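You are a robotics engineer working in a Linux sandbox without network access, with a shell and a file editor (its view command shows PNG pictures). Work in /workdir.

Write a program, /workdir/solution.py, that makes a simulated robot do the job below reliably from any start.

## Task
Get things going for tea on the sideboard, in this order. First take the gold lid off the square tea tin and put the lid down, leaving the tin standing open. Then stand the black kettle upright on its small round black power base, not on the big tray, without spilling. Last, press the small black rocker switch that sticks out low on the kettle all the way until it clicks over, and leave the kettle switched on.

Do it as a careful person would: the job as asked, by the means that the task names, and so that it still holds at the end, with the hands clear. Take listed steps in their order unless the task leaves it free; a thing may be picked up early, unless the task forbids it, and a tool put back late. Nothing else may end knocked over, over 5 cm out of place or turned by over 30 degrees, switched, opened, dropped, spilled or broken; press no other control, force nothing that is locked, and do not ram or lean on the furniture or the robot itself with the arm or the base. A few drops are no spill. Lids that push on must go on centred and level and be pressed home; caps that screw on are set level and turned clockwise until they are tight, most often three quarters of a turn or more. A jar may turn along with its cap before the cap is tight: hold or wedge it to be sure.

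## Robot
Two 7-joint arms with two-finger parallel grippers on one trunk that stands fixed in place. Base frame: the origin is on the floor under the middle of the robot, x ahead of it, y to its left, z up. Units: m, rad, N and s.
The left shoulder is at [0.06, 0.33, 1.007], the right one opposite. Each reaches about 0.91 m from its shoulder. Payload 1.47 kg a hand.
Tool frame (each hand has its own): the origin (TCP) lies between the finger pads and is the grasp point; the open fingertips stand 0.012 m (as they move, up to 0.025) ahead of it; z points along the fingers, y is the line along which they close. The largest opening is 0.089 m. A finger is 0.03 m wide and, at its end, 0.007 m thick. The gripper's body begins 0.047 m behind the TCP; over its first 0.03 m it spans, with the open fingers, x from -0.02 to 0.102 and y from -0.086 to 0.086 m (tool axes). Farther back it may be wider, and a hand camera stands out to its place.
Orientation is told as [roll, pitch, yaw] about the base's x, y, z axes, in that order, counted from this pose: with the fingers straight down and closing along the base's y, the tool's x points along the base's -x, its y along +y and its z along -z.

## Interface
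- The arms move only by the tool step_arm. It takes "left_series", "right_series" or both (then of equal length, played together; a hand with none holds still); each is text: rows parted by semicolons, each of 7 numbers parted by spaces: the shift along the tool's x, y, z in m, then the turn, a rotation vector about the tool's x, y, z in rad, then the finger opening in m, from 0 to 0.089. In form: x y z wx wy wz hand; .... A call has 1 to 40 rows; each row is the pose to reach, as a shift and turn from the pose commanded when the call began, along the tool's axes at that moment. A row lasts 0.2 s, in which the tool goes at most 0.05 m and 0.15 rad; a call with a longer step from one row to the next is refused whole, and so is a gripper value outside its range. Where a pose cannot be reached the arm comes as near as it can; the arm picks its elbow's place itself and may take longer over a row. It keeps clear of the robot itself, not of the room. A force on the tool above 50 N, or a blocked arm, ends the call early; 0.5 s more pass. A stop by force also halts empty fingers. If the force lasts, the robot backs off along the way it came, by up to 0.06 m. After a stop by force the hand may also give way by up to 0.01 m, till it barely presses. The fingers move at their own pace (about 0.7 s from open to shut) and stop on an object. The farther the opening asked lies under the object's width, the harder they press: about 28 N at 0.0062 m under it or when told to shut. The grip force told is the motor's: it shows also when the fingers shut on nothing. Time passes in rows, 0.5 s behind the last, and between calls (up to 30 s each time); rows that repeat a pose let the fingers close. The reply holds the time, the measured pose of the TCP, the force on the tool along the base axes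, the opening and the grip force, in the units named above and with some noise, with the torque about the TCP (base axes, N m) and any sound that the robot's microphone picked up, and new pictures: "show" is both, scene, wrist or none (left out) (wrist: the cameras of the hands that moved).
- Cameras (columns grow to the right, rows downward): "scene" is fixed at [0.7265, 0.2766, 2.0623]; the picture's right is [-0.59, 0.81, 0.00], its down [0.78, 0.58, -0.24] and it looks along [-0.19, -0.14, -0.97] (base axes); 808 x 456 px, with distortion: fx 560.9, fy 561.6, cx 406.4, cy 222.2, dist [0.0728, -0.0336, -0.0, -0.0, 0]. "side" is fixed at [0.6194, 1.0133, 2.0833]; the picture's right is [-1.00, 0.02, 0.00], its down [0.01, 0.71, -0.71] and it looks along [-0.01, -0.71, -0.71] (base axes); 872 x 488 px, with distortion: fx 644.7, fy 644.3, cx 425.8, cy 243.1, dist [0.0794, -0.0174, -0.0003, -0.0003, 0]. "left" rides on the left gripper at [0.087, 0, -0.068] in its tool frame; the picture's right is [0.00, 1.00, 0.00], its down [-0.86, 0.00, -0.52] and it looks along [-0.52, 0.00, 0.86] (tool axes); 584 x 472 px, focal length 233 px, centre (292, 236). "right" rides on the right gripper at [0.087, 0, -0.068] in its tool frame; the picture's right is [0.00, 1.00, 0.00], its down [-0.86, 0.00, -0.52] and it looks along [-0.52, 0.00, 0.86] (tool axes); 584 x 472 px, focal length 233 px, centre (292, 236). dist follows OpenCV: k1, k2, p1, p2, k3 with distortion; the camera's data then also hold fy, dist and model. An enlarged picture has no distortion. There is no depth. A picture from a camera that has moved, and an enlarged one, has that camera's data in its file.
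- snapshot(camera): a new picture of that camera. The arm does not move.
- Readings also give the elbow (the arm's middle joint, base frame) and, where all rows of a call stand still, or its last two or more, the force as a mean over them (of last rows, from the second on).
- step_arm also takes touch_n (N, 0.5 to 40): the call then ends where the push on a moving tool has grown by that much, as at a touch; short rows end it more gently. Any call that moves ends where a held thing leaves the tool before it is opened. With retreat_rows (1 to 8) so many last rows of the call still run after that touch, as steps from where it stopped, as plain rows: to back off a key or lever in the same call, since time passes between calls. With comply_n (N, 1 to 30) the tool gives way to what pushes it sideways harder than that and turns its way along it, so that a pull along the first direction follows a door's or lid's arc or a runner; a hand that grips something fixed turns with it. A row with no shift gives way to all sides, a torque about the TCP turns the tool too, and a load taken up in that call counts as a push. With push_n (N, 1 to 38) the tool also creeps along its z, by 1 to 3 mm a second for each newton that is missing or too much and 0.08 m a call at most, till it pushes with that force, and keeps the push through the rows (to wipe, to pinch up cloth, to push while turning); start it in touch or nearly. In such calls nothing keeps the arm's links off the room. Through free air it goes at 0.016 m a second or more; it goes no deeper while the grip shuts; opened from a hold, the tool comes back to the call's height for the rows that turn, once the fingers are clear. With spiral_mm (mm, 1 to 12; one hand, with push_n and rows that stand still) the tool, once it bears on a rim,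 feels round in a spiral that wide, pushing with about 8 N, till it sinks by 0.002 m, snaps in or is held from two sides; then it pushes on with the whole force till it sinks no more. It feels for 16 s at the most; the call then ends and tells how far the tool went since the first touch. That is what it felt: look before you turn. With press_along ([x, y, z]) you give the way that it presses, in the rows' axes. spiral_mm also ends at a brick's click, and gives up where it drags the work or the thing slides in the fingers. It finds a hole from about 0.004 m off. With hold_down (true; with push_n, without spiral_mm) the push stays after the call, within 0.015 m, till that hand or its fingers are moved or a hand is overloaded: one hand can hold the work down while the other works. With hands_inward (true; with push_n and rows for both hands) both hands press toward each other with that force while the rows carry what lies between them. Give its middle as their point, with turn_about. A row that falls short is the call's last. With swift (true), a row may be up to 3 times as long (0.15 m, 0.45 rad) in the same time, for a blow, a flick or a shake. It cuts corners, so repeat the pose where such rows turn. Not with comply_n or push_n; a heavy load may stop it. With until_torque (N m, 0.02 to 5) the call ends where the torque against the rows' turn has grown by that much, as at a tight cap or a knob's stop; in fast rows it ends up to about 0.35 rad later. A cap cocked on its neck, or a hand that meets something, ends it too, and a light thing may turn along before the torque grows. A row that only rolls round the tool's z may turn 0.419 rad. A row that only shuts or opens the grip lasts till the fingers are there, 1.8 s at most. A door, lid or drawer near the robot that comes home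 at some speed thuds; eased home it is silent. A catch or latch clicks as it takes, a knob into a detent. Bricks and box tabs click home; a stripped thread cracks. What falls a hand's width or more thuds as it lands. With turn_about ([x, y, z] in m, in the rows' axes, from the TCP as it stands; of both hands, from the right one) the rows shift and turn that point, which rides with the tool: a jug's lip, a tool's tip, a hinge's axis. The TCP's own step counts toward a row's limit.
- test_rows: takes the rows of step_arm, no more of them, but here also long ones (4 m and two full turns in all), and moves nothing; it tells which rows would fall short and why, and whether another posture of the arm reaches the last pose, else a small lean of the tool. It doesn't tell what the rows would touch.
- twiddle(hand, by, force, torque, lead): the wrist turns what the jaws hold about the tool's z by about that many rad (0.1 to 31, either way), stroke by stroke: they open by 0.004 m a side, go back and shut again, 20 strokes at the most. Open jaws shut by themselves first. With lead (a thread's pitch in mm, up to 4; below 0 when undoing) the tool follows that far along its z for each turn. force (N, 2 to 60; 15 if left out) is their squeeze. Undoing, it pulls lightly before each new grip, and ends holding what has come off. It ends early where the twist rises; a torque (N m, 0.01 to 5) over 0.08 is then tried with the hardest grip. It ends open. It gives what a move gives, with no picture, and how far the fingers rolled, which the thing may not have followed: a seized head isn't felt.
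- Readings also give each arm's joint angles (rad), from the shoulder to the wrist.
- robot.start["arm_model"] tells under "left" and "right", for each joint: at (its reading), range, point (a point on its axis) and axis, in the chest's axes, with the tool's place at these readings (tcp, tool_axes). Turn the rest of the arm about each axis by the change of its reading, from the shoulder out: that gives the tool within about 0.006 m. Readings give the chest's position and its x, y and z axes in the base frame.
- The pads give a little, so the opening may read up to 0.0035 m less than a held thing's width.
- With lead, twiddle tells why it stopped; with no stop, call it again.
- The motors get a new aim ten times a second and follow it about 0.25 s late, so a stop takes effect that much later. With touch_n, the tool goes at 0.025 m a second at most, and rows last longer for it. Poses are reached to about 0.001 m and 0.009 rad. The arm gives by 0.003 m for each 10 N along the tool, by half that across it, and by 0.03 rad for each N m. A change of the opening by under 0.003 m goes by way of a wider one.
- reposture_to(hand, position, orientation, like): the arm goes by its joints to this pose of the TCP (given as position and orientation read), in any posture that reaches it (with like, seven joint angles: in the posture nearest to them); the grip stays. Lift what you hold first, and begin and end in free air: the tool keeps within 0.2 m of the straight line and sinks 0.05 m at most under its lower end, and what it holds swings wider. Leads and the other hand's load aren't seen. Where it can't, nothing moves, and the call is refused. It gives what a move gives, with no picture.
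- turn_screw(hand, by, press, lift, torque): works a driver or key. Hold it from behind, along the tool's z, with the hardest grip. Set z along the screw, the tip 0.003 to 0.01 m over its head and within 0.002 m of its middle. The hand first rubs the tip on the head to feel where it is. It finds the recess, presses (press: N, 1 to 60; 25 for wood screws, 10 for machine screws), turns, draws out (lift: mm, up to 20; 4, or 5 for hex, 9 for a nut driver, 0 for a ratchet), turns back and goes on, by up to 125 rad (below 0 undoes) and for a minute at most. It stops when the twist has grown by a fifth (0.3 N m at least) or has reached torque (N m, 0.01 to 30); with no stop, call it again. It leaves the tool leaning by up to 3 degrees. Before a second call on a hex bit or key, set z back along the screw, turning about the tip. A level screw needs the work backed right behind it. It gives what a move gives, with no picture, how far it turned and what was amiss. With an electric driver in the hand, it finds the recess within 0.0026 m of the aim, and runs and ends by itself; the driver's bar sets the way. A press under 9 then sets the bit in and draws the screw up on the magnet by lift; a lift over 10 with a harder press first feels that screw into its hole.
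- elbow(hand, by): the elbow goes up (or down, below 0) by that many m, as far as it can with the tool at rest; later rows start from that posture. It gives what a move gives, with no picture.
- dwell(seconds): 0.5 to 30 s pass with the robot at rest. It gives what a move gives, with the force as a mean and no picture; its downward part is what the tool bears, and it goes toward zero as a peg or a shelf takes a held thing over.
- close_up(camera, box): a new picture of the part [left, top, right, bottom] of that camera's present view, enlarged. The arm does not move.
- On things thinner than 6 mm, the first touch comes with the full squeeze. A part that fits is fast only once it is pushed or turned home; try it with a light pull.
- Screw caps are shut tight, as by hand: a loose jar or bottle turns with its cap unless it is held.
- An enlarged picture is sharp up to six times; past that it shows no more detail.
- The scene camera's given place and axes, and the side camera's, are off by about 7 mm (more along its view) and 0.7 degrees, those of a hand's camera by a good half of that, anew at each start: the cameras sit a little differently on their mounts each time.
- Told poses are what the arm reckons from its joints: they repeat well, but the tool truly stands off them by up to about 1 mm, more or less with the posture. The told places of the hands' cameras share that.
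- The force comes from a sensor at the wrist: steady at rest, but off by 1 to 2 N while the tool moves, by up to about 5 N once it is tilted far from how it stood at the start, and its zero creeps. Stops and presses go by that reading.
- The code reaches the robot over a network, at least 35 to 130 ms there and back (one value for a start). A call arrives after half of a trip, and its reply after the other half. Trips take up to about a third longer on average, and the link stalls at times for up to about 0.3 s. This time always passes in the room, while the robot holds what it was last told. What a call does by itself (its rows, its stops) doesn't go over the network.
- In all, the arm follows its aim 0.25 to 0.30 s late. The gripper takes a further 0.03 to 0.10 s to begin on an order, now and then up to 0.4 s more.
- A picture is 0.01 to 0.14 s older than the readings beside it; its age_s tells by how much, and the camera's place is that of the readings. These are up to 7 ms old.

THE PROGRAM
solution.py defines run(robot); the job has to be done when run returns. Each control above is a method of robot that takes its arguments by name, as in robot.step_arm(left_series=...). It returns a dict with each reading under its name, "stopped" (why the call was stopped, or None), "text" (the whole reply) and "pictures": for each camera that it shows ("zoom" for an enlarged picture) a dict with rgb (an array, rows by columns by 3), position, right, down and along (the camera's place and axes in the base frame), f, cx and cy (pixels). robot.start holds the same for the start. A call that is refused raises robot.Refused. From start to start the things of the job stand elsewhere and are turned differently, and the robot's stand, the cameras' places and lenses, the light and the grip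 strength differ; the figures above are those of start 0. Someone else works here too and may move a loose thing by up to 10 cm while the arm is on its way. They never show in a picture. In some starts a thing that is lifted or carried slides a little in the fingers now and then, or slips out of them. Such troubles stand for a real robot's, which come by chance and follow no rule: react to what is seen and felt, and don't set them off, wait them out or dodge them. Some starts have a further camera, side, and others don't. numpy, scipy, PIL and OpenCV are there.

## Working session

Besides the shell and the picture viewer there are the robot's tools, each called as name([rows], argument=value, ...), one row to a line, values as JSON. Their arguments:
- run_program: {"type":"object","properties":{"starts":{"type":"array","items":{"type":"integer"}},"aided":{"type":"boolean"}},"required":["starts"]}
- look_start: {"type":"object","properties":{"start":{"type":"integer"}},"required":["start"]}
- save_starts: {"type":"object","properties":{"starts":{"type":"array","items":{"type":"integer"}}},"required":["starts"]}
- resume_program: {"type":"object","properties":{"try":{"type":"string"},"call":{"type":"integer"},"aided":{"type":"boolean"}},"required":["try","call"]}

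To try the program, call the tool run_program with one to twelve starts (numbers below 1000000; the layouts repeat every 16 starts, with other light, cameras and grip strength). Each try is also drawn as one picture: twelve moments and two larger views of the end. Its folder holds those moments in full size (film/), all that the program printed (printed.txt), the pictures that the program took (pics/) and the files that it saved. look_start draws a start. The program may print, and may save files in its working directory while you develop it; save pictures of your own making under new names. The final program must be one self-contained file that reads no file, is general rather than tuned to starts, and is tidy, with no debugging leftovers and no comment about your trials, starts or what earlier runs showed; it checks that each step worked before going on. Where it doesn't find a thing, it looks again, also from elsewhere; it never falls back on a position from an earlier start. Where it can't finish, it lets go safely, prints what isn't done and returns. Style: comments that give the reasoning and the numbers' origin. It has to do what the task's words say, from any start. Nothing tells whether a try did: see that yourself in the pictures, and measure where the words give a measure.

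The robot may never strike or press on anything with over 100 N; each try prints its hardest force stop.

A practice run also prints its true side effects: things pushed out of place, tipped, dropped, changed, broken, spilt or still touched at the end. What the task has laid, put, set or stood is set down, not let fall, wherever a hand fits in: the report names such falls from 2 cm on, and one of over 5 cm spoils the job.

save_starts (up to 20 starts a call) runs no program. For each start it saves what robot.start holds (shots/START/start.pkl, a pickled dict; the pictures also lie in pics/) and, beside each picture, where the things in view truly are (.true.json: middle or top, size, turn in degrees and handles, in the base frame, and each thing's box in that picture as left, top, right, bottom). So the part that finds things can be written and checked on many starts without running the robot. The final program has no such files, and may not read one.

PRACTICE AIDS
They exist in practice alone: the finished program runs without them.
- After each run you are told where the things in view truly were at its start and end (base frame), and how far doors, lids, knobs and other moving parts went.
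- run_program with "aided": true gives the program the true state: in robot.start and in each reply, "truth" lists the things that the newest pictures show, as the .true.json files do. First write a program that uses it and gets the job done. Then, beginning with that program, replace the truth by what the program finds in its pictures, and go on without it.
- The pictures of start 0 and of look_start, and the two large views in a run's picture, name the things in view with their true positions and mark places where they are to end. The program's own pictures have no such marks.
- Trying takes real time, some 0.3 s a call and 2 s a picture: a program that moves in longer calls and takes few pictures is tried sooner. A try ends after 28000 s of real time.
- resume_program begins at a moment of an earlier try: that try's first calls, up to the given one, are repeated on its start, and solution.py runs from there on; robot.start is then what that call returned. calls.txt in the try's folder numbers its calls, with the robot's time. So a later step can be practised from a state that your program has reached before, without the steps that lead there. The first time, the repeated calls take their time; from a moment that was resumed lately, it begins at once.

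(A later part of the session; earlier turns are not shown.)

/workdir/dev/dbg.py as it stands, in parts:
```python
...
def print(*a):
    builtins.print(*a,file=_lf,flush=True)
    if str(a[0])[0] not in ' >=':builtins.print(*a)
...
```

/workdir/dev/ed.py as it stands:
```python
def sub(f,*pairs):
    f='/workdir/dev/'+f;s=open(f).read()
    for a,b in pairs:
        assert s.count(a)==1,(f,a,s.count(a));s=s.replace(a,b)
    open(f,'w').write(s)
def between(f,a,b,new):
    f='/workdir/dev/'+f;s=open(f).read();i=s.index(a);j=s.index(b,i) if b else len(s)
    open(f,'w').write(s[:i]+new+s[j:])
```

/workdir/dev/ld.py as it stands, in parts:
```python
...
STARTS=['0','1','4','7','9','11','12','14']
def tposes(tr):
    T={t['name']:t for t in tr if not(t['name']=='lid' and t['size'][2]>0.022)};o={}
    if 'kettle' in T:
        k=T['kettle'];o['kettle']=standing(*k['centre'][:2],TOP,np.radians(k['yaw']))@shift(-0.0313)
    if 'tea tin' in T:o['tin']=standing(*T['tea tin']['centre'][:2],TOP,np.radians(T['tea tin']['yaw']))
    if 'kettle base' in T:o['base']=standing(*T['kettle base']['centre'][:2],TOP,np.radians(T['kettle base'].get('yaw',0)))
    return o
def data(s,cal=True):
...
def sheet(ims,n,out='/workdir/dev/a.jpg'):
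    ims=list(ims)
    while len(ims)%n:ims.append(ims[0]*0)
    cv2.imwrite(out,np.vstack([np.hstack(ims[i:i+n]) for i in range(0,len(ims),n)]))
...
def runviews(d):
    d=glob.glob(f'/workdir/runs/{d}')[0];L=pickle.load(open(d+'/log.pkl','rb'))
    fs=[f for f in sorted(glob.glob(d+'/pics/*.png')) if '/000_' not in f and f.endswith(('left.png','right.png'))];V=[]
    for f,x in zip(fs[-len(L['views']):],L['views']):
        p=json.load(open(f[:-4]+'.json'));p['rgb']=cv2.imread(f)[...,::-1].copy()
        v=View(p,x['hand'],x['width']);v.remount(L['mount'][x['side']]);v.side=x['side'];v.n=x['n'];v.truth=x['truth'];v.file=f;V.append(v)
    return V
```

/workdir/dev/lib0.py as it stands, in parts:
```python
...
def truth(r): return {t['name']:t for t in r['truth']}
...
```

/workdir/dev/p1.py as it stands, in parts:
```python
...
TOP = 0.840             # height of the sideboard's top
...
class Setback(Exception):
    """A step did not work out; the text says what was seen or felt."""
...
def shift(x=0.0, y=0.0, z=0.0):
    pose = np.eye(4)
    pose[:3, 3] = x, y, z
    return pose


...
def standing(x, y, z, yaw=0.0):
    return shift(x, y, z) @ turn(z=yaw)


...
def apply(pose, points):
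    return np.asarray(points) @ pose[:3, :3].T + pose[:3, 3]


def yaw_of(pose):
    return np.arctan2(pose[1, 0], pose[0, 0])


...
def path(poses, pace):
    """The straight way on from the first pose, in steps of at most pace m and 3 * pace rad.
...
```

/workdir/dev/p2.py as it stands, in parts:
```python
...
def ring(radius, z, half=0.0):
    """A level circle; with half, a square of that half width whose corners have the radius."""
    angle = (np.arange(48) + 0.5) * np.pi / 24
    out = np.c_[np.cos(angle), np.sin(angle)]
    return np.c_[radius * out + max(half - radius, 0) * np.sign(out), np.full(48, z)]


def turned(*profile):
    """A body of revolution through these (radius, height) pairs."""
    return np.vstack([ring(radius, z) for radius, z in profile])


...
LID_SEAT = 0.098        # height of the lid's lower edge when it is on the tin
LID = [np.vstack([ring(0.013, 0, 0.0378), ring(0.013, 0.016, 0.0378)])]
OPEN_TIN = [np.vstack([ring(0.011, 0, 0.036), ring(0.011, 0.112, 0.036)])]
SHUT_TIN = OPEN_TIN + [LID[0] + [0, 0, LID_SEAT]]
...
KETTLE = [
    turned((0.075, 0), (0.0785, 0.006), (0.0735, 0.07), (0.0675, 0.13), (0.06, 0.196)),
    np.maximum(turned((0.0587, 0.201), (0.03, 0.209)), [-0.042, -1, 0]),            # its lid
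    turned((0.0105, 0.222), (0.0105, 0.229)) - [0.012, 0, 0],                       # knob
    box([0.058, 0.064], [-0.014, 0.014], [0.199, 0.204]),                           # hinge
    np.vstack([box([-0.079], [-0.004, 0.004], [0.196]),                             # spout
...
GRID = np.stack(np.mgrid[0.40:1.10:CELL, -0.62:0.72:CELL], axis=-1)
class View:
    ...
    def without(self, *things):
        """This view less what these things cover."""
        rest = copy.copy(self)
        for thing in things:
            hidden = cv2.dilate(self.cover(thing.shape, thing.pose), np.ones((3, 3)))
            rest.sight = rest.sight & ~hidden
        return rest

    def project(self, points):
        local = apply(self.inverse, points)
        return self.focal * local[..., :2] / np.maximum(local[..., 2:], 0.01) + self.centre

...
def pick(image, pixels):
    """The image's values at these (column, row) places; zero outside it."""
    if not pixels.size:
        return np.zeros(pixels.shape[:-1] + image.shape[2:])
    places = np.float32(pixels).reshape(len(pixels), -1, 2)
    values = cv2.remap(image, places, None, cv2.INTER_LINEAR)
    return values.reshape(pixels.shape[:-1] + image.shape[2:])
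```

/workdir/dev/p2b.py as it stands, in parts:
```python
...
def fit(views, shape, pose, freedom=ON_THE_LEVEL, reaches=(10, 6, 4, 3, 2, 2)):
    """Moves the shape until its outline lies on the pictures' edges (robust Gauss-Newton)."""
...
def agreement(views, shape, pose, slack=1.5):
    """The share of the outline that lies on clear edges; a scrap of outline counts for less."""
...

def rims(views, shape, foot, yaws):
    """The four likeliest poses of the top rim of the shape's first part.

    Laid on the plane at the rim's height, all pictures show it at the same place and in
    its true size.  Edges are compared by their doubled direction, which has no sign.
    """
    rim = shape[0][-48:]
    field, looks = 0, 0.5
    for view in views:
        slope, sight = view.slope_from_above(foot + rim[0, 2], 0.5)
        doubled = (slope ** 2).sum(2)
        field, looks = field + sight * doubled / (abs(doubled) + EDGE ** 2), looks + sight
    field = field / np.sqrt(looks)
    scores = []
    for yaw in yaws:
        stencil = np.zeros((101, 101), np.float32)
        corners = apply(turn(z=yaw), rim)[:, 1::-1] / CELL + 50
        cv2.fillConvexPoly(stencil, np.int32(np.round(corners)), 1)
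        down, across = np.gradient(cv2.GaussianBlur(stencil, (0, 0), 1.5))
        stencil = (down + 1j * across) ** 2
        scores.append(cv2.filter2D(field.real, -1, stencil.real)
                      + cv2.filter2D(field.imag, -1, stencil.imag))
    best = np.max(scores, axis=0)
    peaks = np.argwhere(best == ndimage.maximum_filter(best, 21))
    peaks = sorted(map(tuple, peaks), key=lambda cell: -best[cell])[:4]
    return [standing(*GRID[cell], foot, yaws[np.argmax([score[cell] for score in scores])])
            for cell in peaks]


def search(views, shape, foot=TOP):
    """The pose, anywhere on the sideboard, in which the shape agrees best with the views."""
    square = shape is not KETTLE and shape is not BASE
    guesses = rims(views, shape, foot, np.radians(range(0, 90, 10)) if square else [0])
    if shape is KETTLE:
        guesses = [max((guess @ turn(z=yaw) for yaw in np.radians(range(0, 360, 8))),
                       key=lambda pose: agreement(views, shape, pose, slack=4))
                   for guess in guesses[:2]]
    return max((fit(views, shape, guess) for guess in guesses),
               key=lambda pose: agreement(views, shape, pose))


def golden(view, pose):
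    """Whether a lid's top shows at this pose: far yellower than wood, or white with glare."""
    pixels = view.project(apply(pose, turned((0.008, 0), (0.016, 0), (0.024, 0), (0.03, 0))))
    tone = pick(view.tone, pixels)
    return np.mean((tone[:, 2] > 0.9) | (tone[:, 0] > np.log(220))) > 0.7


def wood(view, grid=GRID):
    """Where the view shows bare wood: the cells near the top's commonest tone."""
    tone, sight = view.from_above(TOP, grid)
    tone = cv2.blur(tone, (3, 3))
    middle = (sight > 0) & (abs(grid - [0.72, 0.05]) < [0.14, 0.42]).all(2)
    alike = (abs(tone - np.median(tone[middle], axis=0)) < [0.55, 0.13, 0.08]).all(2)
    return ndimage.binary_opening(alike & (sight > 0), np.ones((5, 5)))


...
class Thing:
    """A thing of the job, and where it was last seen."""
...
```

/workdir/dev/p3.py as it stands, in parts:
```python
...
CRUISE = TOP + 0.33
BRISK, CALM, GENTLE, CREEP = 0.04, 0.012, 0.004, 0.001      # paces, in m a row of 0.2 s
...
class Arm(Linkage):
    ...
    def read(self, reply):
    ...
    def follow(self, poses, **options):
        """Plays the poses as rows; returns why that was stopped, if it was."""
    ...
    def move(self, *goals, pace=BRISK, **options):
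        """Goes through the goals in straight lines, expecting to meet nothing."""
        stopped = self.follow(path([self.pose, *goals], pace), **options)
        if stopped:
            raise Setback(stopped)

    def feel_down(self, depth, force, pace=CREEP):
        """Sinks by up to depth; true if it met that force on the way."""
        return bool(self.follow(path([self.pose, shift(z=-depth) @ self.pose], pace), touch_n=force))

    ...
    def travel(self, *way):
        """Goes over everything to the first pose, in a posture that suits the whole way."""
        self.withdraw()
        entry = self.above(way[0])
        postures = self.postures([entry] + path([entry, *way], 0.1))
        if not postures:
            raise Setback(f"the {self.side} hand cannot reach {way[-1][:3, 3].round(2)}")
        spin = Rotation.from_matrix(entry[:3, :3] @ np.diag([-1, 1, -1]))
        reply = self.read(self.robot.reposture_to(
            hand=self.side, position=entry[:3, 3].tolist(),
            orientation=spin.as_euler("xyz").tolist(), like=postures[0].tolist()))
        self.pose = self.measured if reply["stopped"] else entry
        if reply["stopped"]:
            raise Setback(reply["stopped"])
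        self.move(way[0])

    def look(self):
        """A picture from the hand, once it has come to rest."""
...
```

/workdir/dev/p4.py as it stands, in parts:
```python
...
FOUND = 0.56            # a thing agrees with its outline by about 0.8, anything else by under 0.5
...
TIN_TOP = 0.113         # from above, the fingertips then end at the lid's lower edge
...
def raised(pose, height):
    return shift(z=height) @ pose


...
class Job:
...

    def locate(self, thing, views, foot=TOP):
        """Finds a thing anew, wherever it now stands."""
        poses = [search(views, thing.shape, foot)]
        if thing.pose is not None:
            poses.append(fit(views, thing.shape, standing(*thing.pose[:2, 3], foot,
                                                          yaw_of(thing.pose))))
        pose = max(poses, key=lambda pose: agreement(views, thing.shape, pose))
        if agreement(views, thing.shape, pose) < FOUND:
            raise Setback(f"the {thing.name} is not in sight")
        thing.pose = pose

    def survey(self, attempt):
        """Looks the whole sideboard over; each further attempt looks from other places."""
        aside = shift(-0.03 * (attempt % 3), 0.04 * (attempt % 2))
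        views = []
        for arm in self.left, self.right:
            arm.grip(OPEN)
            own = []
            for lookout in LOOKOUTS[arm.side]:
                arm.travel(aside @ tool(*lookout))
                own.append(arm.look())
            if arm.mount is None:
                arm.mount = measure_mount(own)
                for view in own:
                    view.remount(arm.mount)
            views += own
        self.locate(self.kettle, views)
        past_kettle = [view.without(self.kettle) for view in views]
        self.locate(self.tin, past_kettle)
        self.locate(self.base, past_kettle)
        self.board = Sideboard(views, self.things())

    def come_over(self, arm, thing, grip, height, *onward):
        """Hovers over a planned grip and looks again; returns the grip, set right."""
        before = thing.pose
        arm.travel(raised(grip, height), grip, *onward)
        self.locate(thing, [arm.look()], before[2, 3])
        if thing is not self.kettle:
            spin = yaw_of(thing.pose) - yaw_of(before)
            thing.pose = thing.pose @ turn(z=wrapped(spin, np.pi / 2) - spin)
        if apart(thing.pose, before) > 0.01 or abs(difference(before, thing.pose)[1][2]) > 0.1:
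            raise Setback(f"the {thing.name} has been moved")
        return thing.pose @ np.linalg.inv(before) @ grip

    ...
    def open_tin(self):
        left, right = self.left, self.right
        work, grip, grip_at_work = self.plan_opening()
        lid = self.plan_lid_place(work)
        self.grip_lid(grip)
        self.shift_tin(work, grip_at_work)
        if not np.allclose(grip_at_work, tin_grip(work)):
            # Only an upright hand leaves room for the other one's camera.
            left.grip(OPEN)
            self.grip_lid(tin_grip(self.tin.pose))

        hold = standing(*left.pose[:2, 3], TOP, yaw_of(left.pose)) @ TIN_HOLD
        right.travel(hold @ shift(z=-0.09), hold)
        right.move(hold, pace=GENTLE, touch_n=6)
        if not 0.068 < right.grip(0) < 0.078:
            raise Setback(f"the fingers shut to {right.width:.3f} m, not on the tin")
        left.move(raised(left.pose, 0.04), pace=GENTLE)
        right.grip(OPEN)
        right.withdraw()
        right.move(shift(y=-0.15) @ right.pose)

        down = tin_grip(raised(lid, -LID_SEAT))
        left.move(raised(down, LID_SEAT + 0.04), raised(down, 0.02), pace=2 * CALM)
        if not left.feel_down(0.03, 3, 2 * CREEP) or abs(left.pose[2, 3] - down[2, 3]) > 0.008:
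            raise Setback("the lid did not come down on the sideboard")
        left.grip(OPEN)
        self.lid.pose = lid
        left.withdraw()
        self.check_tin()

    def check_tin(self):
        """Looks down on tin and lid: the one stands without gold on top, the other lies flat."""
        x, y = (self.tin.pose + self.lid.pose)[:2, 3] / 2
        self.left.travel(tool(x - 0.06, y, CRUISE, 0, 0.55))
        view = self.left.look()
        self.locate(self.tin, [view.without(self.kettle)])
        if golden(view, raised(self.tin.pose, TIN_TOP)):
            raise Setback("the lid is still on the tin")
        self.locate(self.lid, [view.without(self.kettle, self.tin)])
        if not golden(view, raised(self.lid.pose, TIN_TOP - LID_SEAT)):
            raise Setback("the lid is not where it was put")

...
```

```bash
cd /workdir/dev; cat ld.py; echo ------; cat plan.py; echo -----; cat m1.py; echo ----; ls ../runs; cat ../runs/014_start13/calls.txt | cut -c1-110 | tail -50
```

```text
import sys,pickle,glob,time,os
for _f in('p1','p2','p2b','p3','p4'):
    if os.path.exists(f'/workdir/dev/{_f}.py'):exec(open(f'/workdir/dev/{_f}.py').read())
np.set_printoptions(precision=2,suppress=True,linewidth=200)
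CAL=pickle.load(open('/workdir/dev/cal2.pkl','rb'))
STARTS=['0','1','4','7','9','11','12','14']
def tposes(tr):
    T={t['name']:t for t in tr if not(t['name']=='lid' and t['size'][2]>0.022)};o={}
    if 'kettle' in T:
        k=T['kettle'];o['kettle']=standing(*k['centre'][:2],TOP,np.radians(k['yaw']))@shift(-0.0313)
    if 'tea tin' in T:o['tin']=standing(*T['tea tin']['centre'][:2],TOP,np.radians(T['tea tin']['yaw']))
    if 'kettle base' in T:o['base']=standing(*T['kettle base']['centre'][:2],TOP,np.radians(T['kettle base'].get('yaw',0)))
    return o
def data(s,cal=True):
    D=pickle.load(open(f'/workdir/runs/011_start{s}/data.pkl','rb'));V=[];T={}
    for x in D:
        H=shift(*x['p']);H[:3,:3]=x['R'];v=View(x['pic'],H,x['w']);v.side=x['side'];v.name=x['name']
        if cal:c=CAL[s,x['side']];v.remount(shift(*c[:3])@turn(*c[3:]))
        v.T=tposes(x['truth']);V.append(v)
        for k,p in v.T.items():
            if k in T and apart(T[k],p)>0.002:print('moved',s,k,len(V),T[k][:2,3],p[:2,3])
            T[k]=p
    return V,T
def draw(v,items,k=2):
    im=cv2.resize((255*(v.rgb[...,::-1]/255)**0.6).astype(np.uint8),None,fx=k,fy=k,interpolation=cv2.INTER_CUBIC)
    for c in cv2.findContours(cv2.resize(v.sight,None,fx=k,fy=k),cv2.RETR_LIST,cv2.CHAIN_APPROX_NONE)[0]:cv2.polylines(im,[c],True,(255,128,0))
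    for shape,pose in items:
        P,N=v.outline(shape,pose)
        if not len(P):continue
        u=v.project(apply(pose,P));o,s=v.edges(u,N,3)
        for a,b,c in zip(u,o,s):cv2.circle(im,tuple(np.int32((a+.5)*k)),1,(0,255,0) if abs(b)<1.2 and c>0.1 else (0,0,255),-1)
    return im
def sheet(ims,n,out='/workdir/dev/a.jpg'):
    ims=list(ims)
    while len(ims)%n:ims.append(ims[0]*0)
    cv2.imwrite(out,np.vstack([np.hstack(ims[i:i+n]) for i in range(0,len(ims),n)]))
import json
def layout(i):
    st=pickle.load(open(f'/workdir/shots/{i}/start.pkl','rb'));tr=[]
    for f in glob.glob(f'/workdir/shots/{i}/pics/*.true.json'):tr+=json.load(open(f))['things']
    return st,tposes(tr),{t['name']:t for t in tr}
def runviews(d):
    d=glob.glob(f'/workdir/runs/{d}')[0];L=pickle.load(open(d+'/log.pkl','rb'))
    fs=[f for f in sorted(glob.glob(d+'/pics/*.png')) if '/000_' not in f and f.endswith(('left.png','right.png'))];V=[]
    for f,x in zip(fs[-len(L['views']):],L['views']):
        p=json.load(open(f[:-4]+'.json'));p['rgb']=cv2.imread(f)[...,::-1].copy()
        v=View(p,x['hand'],x['width']);v.remount(L['mount'][x['side']]);v.side=x['side'];v.n=x['n'];v.truth=x['truth'];v.file=f;V.append(v)
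    return V
------
exec(open('/workdir/dev/ld.py').read())
from types import SimpleNamespace as NS
V,T=data('11');th=[Thing(n,S) for n,S in(('tin',SHUT_TIN),('kettle',KETTLE),('base',BASE))]
for t in th:t.pose=T[t.name]
B0=Sideboard([v for v in V if v.name=='survey'],th)
def fake(i):
    st,T,tr=layout(i);J=Job(NS(start=st));B=copy.copy(B0)
    d=[0.05*(i==0),0.05*(i in(1,2,5,14)),0];B.clutter=B0.clutter+d;B.front+=d[0];B.back+=d[0];B.end+=d[1];J.board=B
    for n in T:getattr(J,n).pose=T[n]
    return J
deg=lambda a:round(float(np.degrees(a)))
def plan(J,i):
    t0=time.time()
    try:
        w,g,g2=J.plan_opening();print(i,'work',(w-J.tin.pose)[:2,3],'head',deg(yaw_of(w)),'spin',deg(wrapped(yaw_of(w)-yaw_of(J.tin.pose),np.pi/2)),'regrip',not np.allclose(g2,tin_grip(w)),'%.1fs'%(time.time()-t0),end=' ')
        l=J.plan_lid_place(w);J.tin.pose=w;J.lid.pose=l;print('lid',l[:2,3],deg(yaw_of(l)-yaw_of(w)),'%.2f'%apart(l,J.kettle.pose),end=' ')
        for k in range(4):
            way=J.plan_carry()
            if way:print('carry',deg(yaw_of(way[0]))%360,deg(yaw_of(way[-1]))%360,'%.3f'%gap(J.obstacles(J.kettle,J.base),J.kettle.cloud,way[1:]),end=' ');break
            arm,p,a=J.plan_turn();print('turn',arm.side,[k for k,q in enumerate(PINCHES) if q is p],deg(a),end=' ');J.kettle.pose=J.kettle.pose@turn(z=a*0.9)
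    except Setback as e:print('SETBACK',e,end=' ')
    print('%.1fs'%(time.time()-t0),flush=True)
if __name__=='__main__':
    for i in range(16):plan(fake(i),i)
-----
exec(open('/workdir/dev/ld.py').read())
_apply=apply
def apply(pose,P):return _apply(pose,np.asarray(P)[...,:3])
def kettle(p):
    lid=turned((p.rl,p.zl0),(p.rl,p.zl1),(0.03,p.zl2));lid[:,0]=np.maximum(lid[:,0],p.cut)
    sw=turn(z=-np.pi/3)
    return [turned((p.r0,0),(p.r1,0.006),(p.r2,0.02),(p.r3,0.07),(p.r4,0.13),(p.r5,0.196)),lid,
      np.vstack([box([p.sx],[-p.sy,p.sy],[p.sz]),box([-0.05],[-p.sy2,p.sy2],[0.196]),[[-0.064,0,p.sz2]]]),
      turned((p.rk,p.zk0),(p.rk,p.zk1))+[p.xk,0,0],box([p.hx0,p.hx1],[-p.hy,p.hy],[p.hz0,p.hz1]),
      *tube([(0.06,p.z0),(p.x1,p.z1),(p.x2,p.z2),(p.x3,p.z3),(p.x4,p.z4),(p.x5,p.z5),(p.x6,p.z6),(0.074,p.z7)],p.th,p.wd),
      _apply(sw,box([0.075,p.p0],[-p.st,p.st],[0.019,0.025])),_apply(sw,box([p.p0,p.p1],[-p.pw,p.pw],[p.pz0,p.pz1]))]
KP=dict(r0=.072,r1=.077,r2=.078,r3=.0734,r4=.0674,r5=.06,rl=.0587,zl0=.198,zl1=.202,zl2=.209,cut=-.04,sx=-.079,sy=.005,sz=.196,sy2=.03,sz2=.15,rk=.0115,zk0=.222,zk1=.23,xk=-.012,hx0=.058,hx1=.064,hy=.014,hz0=.2,hz1=.205,
 z0=.182,x1=.098,z1=.183,x2=.118,z2=.176,x3=.126,z3=.156,x4=.123,z4=.07,x5=.117,z5=.052,x6=.1,z6=.044,z7=.04,th=.022,wd=.0236,p0=.098,p1=.124,st=.005,pw=.013,pz0=.018,pz1=.026)
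def tin(p):return [np.vstack([ring(p.c,0,p.h),ring(p.c,0.1,p.h)]),np.vstack([ring(p.cl,p.z0,p.hl),ring(p.cl,p.z1,p.hl),ring(p.cl,0.116,p.hl2)])]
TP=dict(c=.011,h=.036,cl=.013,z0=.098,hl=.0378,z1=.113,hl2=.0365)
def base(p):return [turned((p.r0,0),(p.r1,p.z1))]
BP=dict(r0=.0895,r1=.0895,z1=.023)
from types import SimpleNamespace as NS
name=sys.argv[1];fn,P0={'kettle':(kettle,KP),'tin':(tin,TP),'base':(base,BP)}[name]
DS=[data(s) for s in STARTS];keys=list(P0);x=np.array([P0[k] for k in keys]);x0=x.copy();n=len(x)
groups=[]
for V,T in DS:
    groups.append([[v for v in V if name in v.T and apart(v.T[name],T[name])<0.002],T[name].copy(),T[name]])
for reach in(6,4,3,3,2,2):
    S=fn(NS(**dict(zip(keys,x))));dS=[fn(NS(**dict(zip(keys,x+1e-5*e)))) for e in np.eye(n)]
    S2=[np.hstack([S[i]]+[(d[i]-S[i])/1e-5 for d in dS]) for i in range(len(S))]
    H=np.zeros((n+3*len(groups),)*2);g=np.zeros(len(H));O=[]
    for gi,(V,pose,_) in enumerate(groups):
        for v in V:
            P,N=v.outline(S2,pose)
            if not len(P):continue
            u=v.project(apply(pose,P));o,s=v.edges(u,N,reach);w=(s>0.1)/(1+(o/(0.25*reach))**2);O+=list(o[s>0.1])
            J=np.zeros((len(P),len(H)))
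            for k in range(n):J[:,k]=((v.project(apply(pose,P[:,:3]+1e-5*P[:,3+3*k:6+3*k]))-u)*N).sum(1)/1e-5
            for k,d in enumerate([shift(1e-5),shift(0,1e-5),turn(z=1e-5)]):J[:,n+3*gi+k]=((v.project(apply(pose@d,P))-u)*N).sum(1)/1e-5
            H+=J.T@(J*w[:,None]);g+=J.T@(w*o)
    H+=np.eye(len(H))*1e2;H[:n,:n]+=np.eye(n)/0.001**2;g[:n]-=(x-x0)/0.001**2
    d=np.linalg.solve(H,g);x+=d[:n]
    for gi,G in enumerate(groups):e=d[n+3*gi:];G[1]=G[1]@standing(e[0],e[1],0,e[2])
    print(reach,np.median(np.abs(O)),np.mean(np.abs(O)<1.2))
print({k:round(float(v),4) for k,v in zip(keys,x)})
for G in groups:a,b=difference(G[2],G[1]);print(a*1000,np.degrees(b[2]).round(1))
S=fn(NS(**dict(zip(keys,x))))
G=groups[int(sys.argv[2])];sheet([draw(v,[(S,G[1])]) for v in (G[0][:1]+G[0][-5:-4]+G[0][-3:-2]+G[0][-1:])],2)
----
002_start0
003_start8
004_start8
005_start10
005_start11
006_start10
007_start10
007_start26
007_start8
008_start10
009_start10
009_start11
010_start11
011_start0
011_start1
011_start11
011_start12
011_start14
011_start4
011_start7
011_start9
012_start12
012_start13
013_start12
013_start13
014_start13
61 113.0 s reposture_to
62 113.7 s step_arm
63 114.9 s step_arm
64 117.1 s reposture_to
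65 118.6 s step_arm
66 119.8 s step_arm
67 121.8 s reposture_to
68 122.6 s step_arm
69 123.7 s dwell
70 123.7 s snapshot
71 126.1 s reposture_to
72 126.9 s step_arm
73 128.0 s dwell
74 128.0 s snapshot
75 130.3 s reposture_to
76 131.1 s step_arm
77 132.1 s dwell
78 132.2 s snapshot
79 134.9 s reposture_to
80 135.7 s step_arm
81 136.8 s dwell
82 136.8 s snapshot
83 138.0 s step_arm
84 139.9 s reposture_to
85 140.7 s step_arm
86 141.7 s dwell
87 141.8 s snapshot
88 144.2 s reposture_to
89 145.0 s step_arm
90 146.1 s dwell
91 146.1 s snapshot
92 148.1 s reposture_to
93 148.8 s step_arm
94 149.9 s dwell
95 149.9 s snapshot
96 152.7 s reposture_to
97 153.5 s step_arm
98 154.6 s dwell
99 154.6 s snapshot
100 164.8 s reposture_to
101 166.5 s step_arm
102 167.5 s dwell
103 167.6 s snapshot
104 169.2 s step_arm
105 171.3 s reposture_to
106 172.1 s step_arm
107 173.2 s step_arm
108 176.4 s step_arm
109 178.2 s reposture_to
110 179.8 s step_arm
```

View /workdir/start0/pics/000_scene.png

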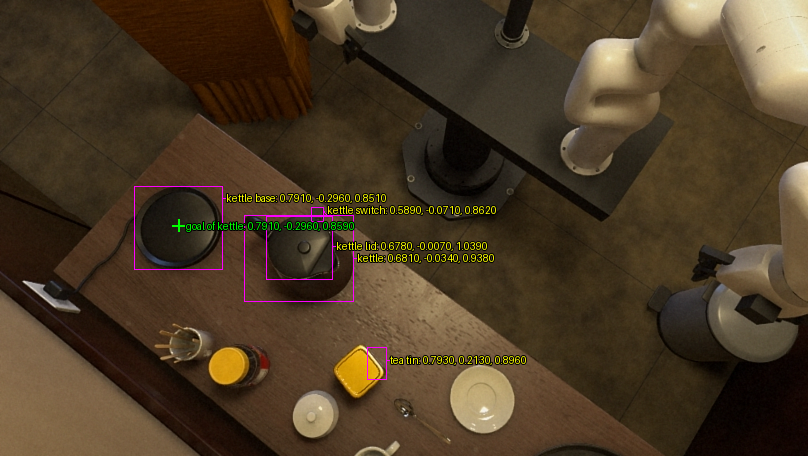

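```bash
cd /workdir/dev; cat > t.py <<'E'
exec(open('/workdir/dev/ld.py').read())
def st(v,pose):
    px=v.project(apply(pose,turned((0.008,0),(0.016,0),(0.024,0),(0.03,0))));t=pick(v.tone,px)[pick(v.sight,px)>0]
    if len(t)<50:return '   -   '
    return '%.2f/%.2f'%(np.mean((t[:,2]>0.9)|(t[:,0]>np.log(220))),np.median(t[:,2]))
for s in STARTS:
    V,T=data(s);K=Thing('k',KETTLE);K.pose=T['kettle']
    print(s,' '.join(st(v.without(K),raised(T['tin'],0.113)) for v in V if v.name=='survey'))
V=runviews('014_start13');tp=standing(0.65,0.30,TOP,0.37)
ims=[]
for v in V:
    T=tposes(list(v.truth.values()))
    if 'tin' in T:
        print(v.n,v.side,st(v,raised(T['tin'],0.113)))
        c=np.int32(v.project(apply(T['tin'],[0,0,0.08])));im=cv2.copyMakeBorder(v.rgb[...,::-1],200,200,200,200,0)[c[1]+120:c[1]+280,c[0]+120:c[0]+280]
        if v.side=='left' and im.shape[:2]==(160,160):ims.append(cv2.resize(im,None,fx=1.5,fy=1.5))
sheet(ims,6)
E
timeout 300 python3 t.py
```

```text
0 0.97/2.46 1.00/2.59 0.99/2.69 1.00/2.68 1.00/1.93    -    1.00/2.59 1.00/2.54
1 1.00/2.51 1.00/2.19 0.71/0.99 0.98/2.54    -       -       -    1.00/2.50
4 1.00/2.67    -    0.77/1.10 0.90/0.20 1.00/2.49    -    1.00/2.93    -   
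7 1.00/2.90 0.52/0.58 1.00/2.22 1.00/2.85    -       -       -       -   
9 1.00/2.85 1.00/2.62 0.76/0.96 0.99/2.77    -       -       -    1.00/2.65
11 1.00/2.84 1.00/2.39 0.98/0.06 0.69/0.59    -       -    1.00/2.78    -   
12 1.00/2.83 1.00/2.38 0.32/0.20 0.69/1.05    -       -    1.00/2.56    -   
14 0.96/2.43 1.00/2.61 0.99/2.40 1.00/2.55    -       -       -    1.00/2.51
6 left 1.00/2.40
10 left 1.00/2.45
14 left 0.54/0.92
18 left 1.00/2.12
24 right    -   
28 right 1.00/2.27
32 right    -   
36 right    -   
40 left 1.00/1.84
59 left 0.00/0.19
70 left 0.00/0.14
74 left 0.00/0.18
78 left 0.17/0.18
82 left 0.00/0.07
87 right    -   
91 right 0.00/0.07
95 right    -   
99 right    -   
103 left 0.02/0.29
```

View /workdir/dev/a.jpg

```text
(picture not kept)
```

```bash
cd /workdir/dev; ls -la p*.py; wc -l p1.py p2.py p2b.py p3.py p4.py; cut -c1-170 ../runs/014_start13/log.txt | sed -n 30,62p
```

```text
-rw-r--r-- 1 agent agent  2797 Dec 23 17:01 p1.py
-rw-r--r-- 1 agent agent  9011 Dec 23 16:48 p2.py
-rw-r--r-- 1 agent agent 11013 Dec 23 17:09 p2b.py
-rw-r--r-- 1 agent agent  7984 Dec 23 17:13 p3.py
-rw-r--r-- 1 agent agent 21330 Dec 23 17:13 p4.py
-rw-r--r-- 1 agent agent  1477 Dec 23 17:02 plan.py
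   94 p1.py
  173 p2.py
  233 p2b.py
  167 p3.py
  420 p4.py
 1087 total
  #34 r 43.8 [ 620.1 -400.  1169.8] F[-0.3  0.   0. ] M[-0.01, -0.05, -0.01] w0.0887  
  #35 r 44.8 [ 620.1 -399.9 1169.8] F[-0.3  0.   0. ] M[-0.01, -0.05, 0.0] w0.0887  
= locate kettle [642.9  24.9 840. ] [   0.    -0.  -169.9] 0.73
= locate tin [649.8 305.7 840. ] [ 0. -0. 18.] 0.75
= locate base [ 797. -334.  840.] [0.  0.  0.8] 0.92
> open_tin 44.8
> grip_lid 44.8
  #37 l 57.0 [ 565.9  308.9 1170.8] F[ 0.   0.  -0.1] M[-0.01, 0.01, -0.01] w0.0887  
  #38 l 59.3 [ 649.7  305.9 1013.7] F[ 0.1 -0.1 -0.1] M[0.02, 0.01, 0.0] w0.0887  
  #39 l 60.4 [ 649.7  305.9 1013.6] F[ 0.1  0.  -0.2] M[0.0, 0.02, 0.0] w0.0887  
= locate tin [649.9 305.1 840. ] [ 0.   0.  20.3] 0.81
  #41 l 62.0 [649.7 305.  978.1] F[ 0.1 -0.2 -0.1] M[0.03, 0.04, 0.0] w0.0887  
  #42 l 64.1 [650.2 305.  953.6] F[ 0.3 -0.1 -0.1] M[0.03, 0.05, 0.0] w0.0887  
  #43 l 66.2 [650.3 305.  953.9] F[-0.3 -0.1  1.6] M[0.03, 0.06, 0.0] w0.0815  
> shift_tin 66.2
  #44 r 70.6 [ 446.1  138.2 1170.1] F[-0.6  0.4  0.1] M[-0.04, -0.02, -0.07] w0.0887  
  #45 r 73.0 [556.  270.2 924.1] F[-0.7  0.6 -0.2] M[-0.02, -0.08, -0.09] w0.0887  
  #46 r 78.2 [639.  300.8 904.2] F[-0.4  0.4  0.3] M[-0.04, 0.0, -0.05] w0.0887  
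  #47 r 79.5 [638.7 301.  905.6] F[-0.4  0.5  0.1] M[-0.01, -0.04, 0.0] w0.0735  
  #48 l 82.3 [649.7 305.4 992.6] F[ 0.3  0.  -0.3] M[0.01, 0.06, 0.0] w0.0815  {'heard': 'pop'}
  #49 r 83.7 [638.7 300.6 905.2] F[-0.5  0.4  0. ] M[-0.02, -0.04, -0.07] w0.0887  
  #50 r 87.6 [ 447.   137.6 1169.6] F[-0.4  0.4  0. ] M[-0.02, -0.04, -0.06] w0.0887  
  #51 r 89.8 [ 447.   -11.7 1169.9] F[-0.5  0.5 -0.2] M[-0.02, -0.07, -0.08] w0.0887  
  #52 l 95.7 [720.1 210.2 874.8] F[ 0.2 -0.1 -0.1] M[0.02, 0.04, 0.0] w0.0815  
  #53 l 98.9 [720.  209.9 855.8] F[0.3 0.  0.1] M[0.03, 0.04, 0.0] w0.0815 stopped in row 13 (left hand): the force on the tool changed by as much as was asked; the comma
  #54 l 100.3 [720.  209.9 855.9] F[ 0.3 -0.1  0. ] M[0.02, 0.05, 0.0] w0.0887  
  #55 l 103.8 [ 575.2  236.6 1171.3] F[0.1 0.1 0.1] M[-0.01, 0.03, 0.0] w0.0887  
> check_tin 103.8
  #56 l 105.9 [ 624.6  257.8 1170.4] F[ 0.2 -0.3 -0.3] M[0.05, 0.01, 0.01] w0.0887  
  #57 l 106.7 [ 624.7  257.6 1170.1] F[ 0.5 -0.3 -0.2] M[0.05, 0.05, 0.02] w0.0887  
  #58 l 107.7 [ 624.7  257.6 1170.2] F[ 0.3 -0.2 -0.1] M[0.03, 0.04, 0.01] w0.0887  
= locate tin [912.7 -25.5 840. ] [ 0.  -0.  35.7] 0.63
Trying to open the tea tin: the lid is still on the tin
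```

```bash
cd /workdir/dev; cat > t.py <<'E'
exec(open('/workdir/dev/ed.py').read())
sub('p2.py',("LID = [np.vstack([ring(0.013, 0, 0.0378), ring(0.013, 0.016, 0.0378)])]","LID = [np.vstack([ring(0.0155, 0, 0.0377), ring(0.0155, 0.016, 0.0377)])]"),
("ring(0.011, 0, 0.036), ring(0.011, 0.112, 0.036)","ring(0.012, 0, 0.0353), ring(0.012, 0.112, 0.0353)"))
sub('p2b.py',("def rims(views, shape, foot, yaws):","def rims(views, shape, foot, yaws, area):"),
("    best = np.max(scores, axis=0)\n","    best = np.max(scores, axis=0) * area\n"),
("peaks = np.argwhere(best == ndimage.maximum_filter(best, 21))","peaks = np.argwhere((best == ndimage.maximum_filter(best, 21)) & area)"),
('''def search(views, shape, foot=TOP):
    """The pose, anywhere on the sideboard, in which the shape agrees best with the views."""''','''def search(views, shape, foot, area):
    """The pose, in that area of the map, in which the shape agrees best with the views."""'''),
("if square else [0])","if square else [0], area)"))
between('p2b.py',"def golden(","def wood(",'''def gold(views, pose):
    """How much of a lid's top at this pose shows gold; wood has a yellowness under 0.4."""
    top = apply(pose, turned((0.008, 0.015), (0.016, 0.015), (0.024, 0.015), (0.03, 0.015)))
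    tones = np.vstack([pick(view.tone, view.project(top))[pick(view.sight, view.project(top)) > 0]
                       for view in views])
    glare = tones[:, 0] > np.log(150)
    return np.sum(tones[~glare, 2] > 0.9) / (np.sum(~glare) + 1)


''')
sub('p3.py',('''        postures = self.postures([entry] + path([entry, *way], 0.1))
        if not postures:
''','''        stations = [entry] + path([entry, *way], 0.1)
        postures = self.postures(stations)
        if len(postures) < len(stations):
'''),
('''        self.move(way[0])

''','''        if way[0][2, 3] < CRUISE:
            self.move(way[0])

'''),
('''        return bool(self.follow(path([self.pose, shift(z=-depth) @ self.pose], pace), touch_n=force))''',
'''        stopped = self.follow(path([self.pose, shift(z=-depth) @ self.pose], pace), touch_n=force)
        return "force" in (stopped or "")'''))
between('p4.py',"    def locate(","    def survey(",'''    def locate(self, thing, views, foot=TOP, within=0.13):
        """Finds a thing anew; someone may have moved it by 0.1 m since it was last seen."""
        area, poses = True, []
        if thing.pose is not None:
            area = np.linalg.norm(GRID - thing.pose[:2, 3], axis=2) < within
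            last = standing(*thing.pose[:2, 3], foot, yaw_of(thing.pose))
            poses.append(fit(views, thing.shape, last))
        poses.append(search(views, thing.shape, foot, area))
        pose = max(poses, key=lambda pose: agreement(views, thing.shape, pose))
        if agreement(views, thing.shape, pose) < FOUND:
            raise Setback(f"the {thing.name} is not in sight")
        thing.pose = pose

''')
sub('p4.py',('''        self.locate(self.kettle, views)
        past_kettle = [view.without(self.kettle) for view in views]
        self.locate(self.tin, past_kettle)
        self.locate(self.base, past_kettle)
''','''        self.locate(self.kettle, views, within=np.inf)
        past_kettle = [view.without(self.kettle) for view in views]
        self.locate(self.base, past_kettle, within=np.inf)
        self.locate(self.tin, past_kettle, within=np.inf)
        if gold(past_kettle, raised(self.tin.pose, LID_SEAT)) < 0.5:
            self.tin.shape = OPEN_TIN
            self.locate(self.lid, [view.without(self.tin) for view in past_kettle], within=np.inf)
'''),
("[1][2]) > 0.1:","[1][2]) > 0.15:"),
('''        left, right = self.left, self.right
        work, grip''','''        left, right = self.left, self.right
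        if self.tin.shape is OPEN_TIN:
            return
        work, grip'''),
('''        left.move(raised(left.pose, 0.04), pace=GENTLE)
''','''        left.move(raised(left.pose, 0.04), pace=GENTLE)
        if left.width < 0.07:
            raise Setback("the lid slid out of the fingers")
        self.tin.shape = OPEN_TIN
'''),
('''        if golden(view, raised(self.tin.pose, TIN_TOP)):''','''        if gold([view], raised(self.tin.pose, LID_SEAT)) > 0.5:'''),
('''        if not golden(view, raised(self.lid.pose, TIN_TOP - LID_SEAT)):''','''        if gold([view], self.lid.pose) < 0.5:'''),
)
E
python3 t.py; ./mk.sh dbg.py; cat > t.py <<'E'
exec(open('/workdir/dev/ld.py').read())
for s in STARTS:
    V,T=data(s);K=Thing('k',KETTLE);K.pose=T['kettle'];V=[v.without(K) for v in V if v.name=='survey']
    print(s,np.array([gold([v],raised(T['tin'],LID_SEAT)) for v in V]),gold(V,raised(T['tin'],LID_SEAT)))
E
timeout 300 python3 t.py
```

```text
1156 ../solution.py
0 [0.97 0.99 0.99 0.99 0.99 0.   0.99 0.99] 0.9943729903536977
1 [0.99 0.99 0.99 0.98 0.   0.   0.   0.99] 0.9964243146603099
4 [0.99 0.97 0.98 0.   0.99 0.   0.99 0.  ] 0.9984423676012462
7 [0.99 0.77 0.99 0.99 0.   0.   0.   0.  ] 0.9949066213921901
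9 [0.99 0.99 0.99 0.98 0.   0.   0.67 0.99] 0.9960264900662251
11 [0.99 0.99 0.   0.88 0.   0.   0.99 0.  ] 0.9982142857142857
12 [0.99 0.99 0.   0.99 0.   0.   0.99 0.  ] 0.9984472049689441
14 [0.97 0.99 0.99 0.99 0.97 0.   0.   0.99] 0.9936708860759493
```

run_program(starts=[13,6], aided=true)

```text
start 13: the program ran to its end; ended at 224 s after 126 calls; force stops 0; side effects: none; picture: runs/015_start13/film.png
truly, at the start (base frame, m): tea tin middle [0.65, 0.305, 0.896], turned -69.0 degrees; kettle middle [0.612, 0.018, 0.938], turned -171.0 degrees; kettle base middle [0.796, -0.334, 0.851], turned -101.0 degrees; kettle switch middle [0.573, 0.109, 0.862], turned to -0.0 degrees (shut 0.0, open 14.0); kettle lid middle [0.64, 0.022, 1.039], turned to -0.0 degrees (shut 0.0, open 82.0)
truly, at the end (base frame, m): tea tin middle [0.649, 0.306, 0.896], turned -73.0 degrees; kettle middle [0.768, -0.349, 0.954], turned -150.0 degrees; kettle base middle [0.796, -0.334, 0.851], turned -101.0 degrees; kettle switch middle [0.699, -0.277, 0.878], turned to 0.0 degrees (shut 0.0, open 14.0); kettle lid middle [0.793, -0.336, 1.055], turned to -0.0 degrees (shut 0.0, open 82.0); saucer middle [0.642, 0.44, 0.85], turned 180.0 degrees
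truly, parts that move: kettle switch turns from 0 (shut) to 14 (open) degrees: -0 at the start, -0 to -0 on the way, 0 at the end; kettle lid turns from 0 (shut) to 82 (open) degrees: -0 at the start, -0 to -0 on the way, -0 at the end; top sideboard drawer slides from 0 (shut) to 348 (open) mm: 0 at the start, 0 to 0 on the way, 0 at the end
Done: open the tea tin
Trying to stand the kettle on its base: the kettle is not in sight
Trying to stand the kettle on its base: the kettle leans by 0.03 rad, 0.007 m off the base's middle
Not done: stand the kettle on its base; switch the kettle on
END 223.9 126 cpu 23.009567555

start 6: the program ran to its end; ended at 206 s after 108 calls; force stops 0; side effects: none; picture: runs/015_start6/film.png
truly, at the start (base frame, m): tea tin middle [0.719, 0.21, 0.896], turned 155.0 degrees; kettle middle [0.696, -0.041, 0.938], turned -111.0 degrees; kettle base middle [0.792, -0.291, 0.851], turned 166.0 degrees; kettle switch middle [0.597, -0.028, 0.862], turned to -0.0 degrees (shut 0.0, open 14.0); kettle lid middle [0.706, -0.015, 1.039], turned to -0.0 degrees (shut 0.0, open 82.0); lid middle [0.719, 0.21, 0.947], turned 155.0 degrees
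truly, at the end (base frame, m): tea tin middle [0.678, 0.23, 0.896], turned 139.0 degrees; kettle middle [0.765, -0.306, 0.954], turned -150.0 degrees; kettle base middle [0.792, -0.29, 0.851], turned 167.0 degrees; kettle switch middle [0.697, -0.235, 0.869], turned to 14.0 degrees (shut 0.0, open 14.0); kettle lid middle [0.789, -0.292, 1.055], turned to -0.0 degrees (shut 0.0, open 82.0); saucer middle [0.642, 0.44, 0.85], turned 180.0 degrees
truly, parts that move: kettle switch turns from 0 (shut) to 14 (open) degrees: -0 at the start, -0 to 14 on the way, 14 at the end; kettle lid turns from 0 (shut) to 82 (open) degrees: -0 at the start, -0 to -0 on the way, -0 at the end; top sideboard drawer slides from 0 (shut) to 348 (open) mm: 0 at the start, 0 to 0 on the way, 0 at the end
Done: open the tea tin
Done: stand the kettle on its base
Done: switch the kettle on
END 206.3 108 cpu 18.313861854
```

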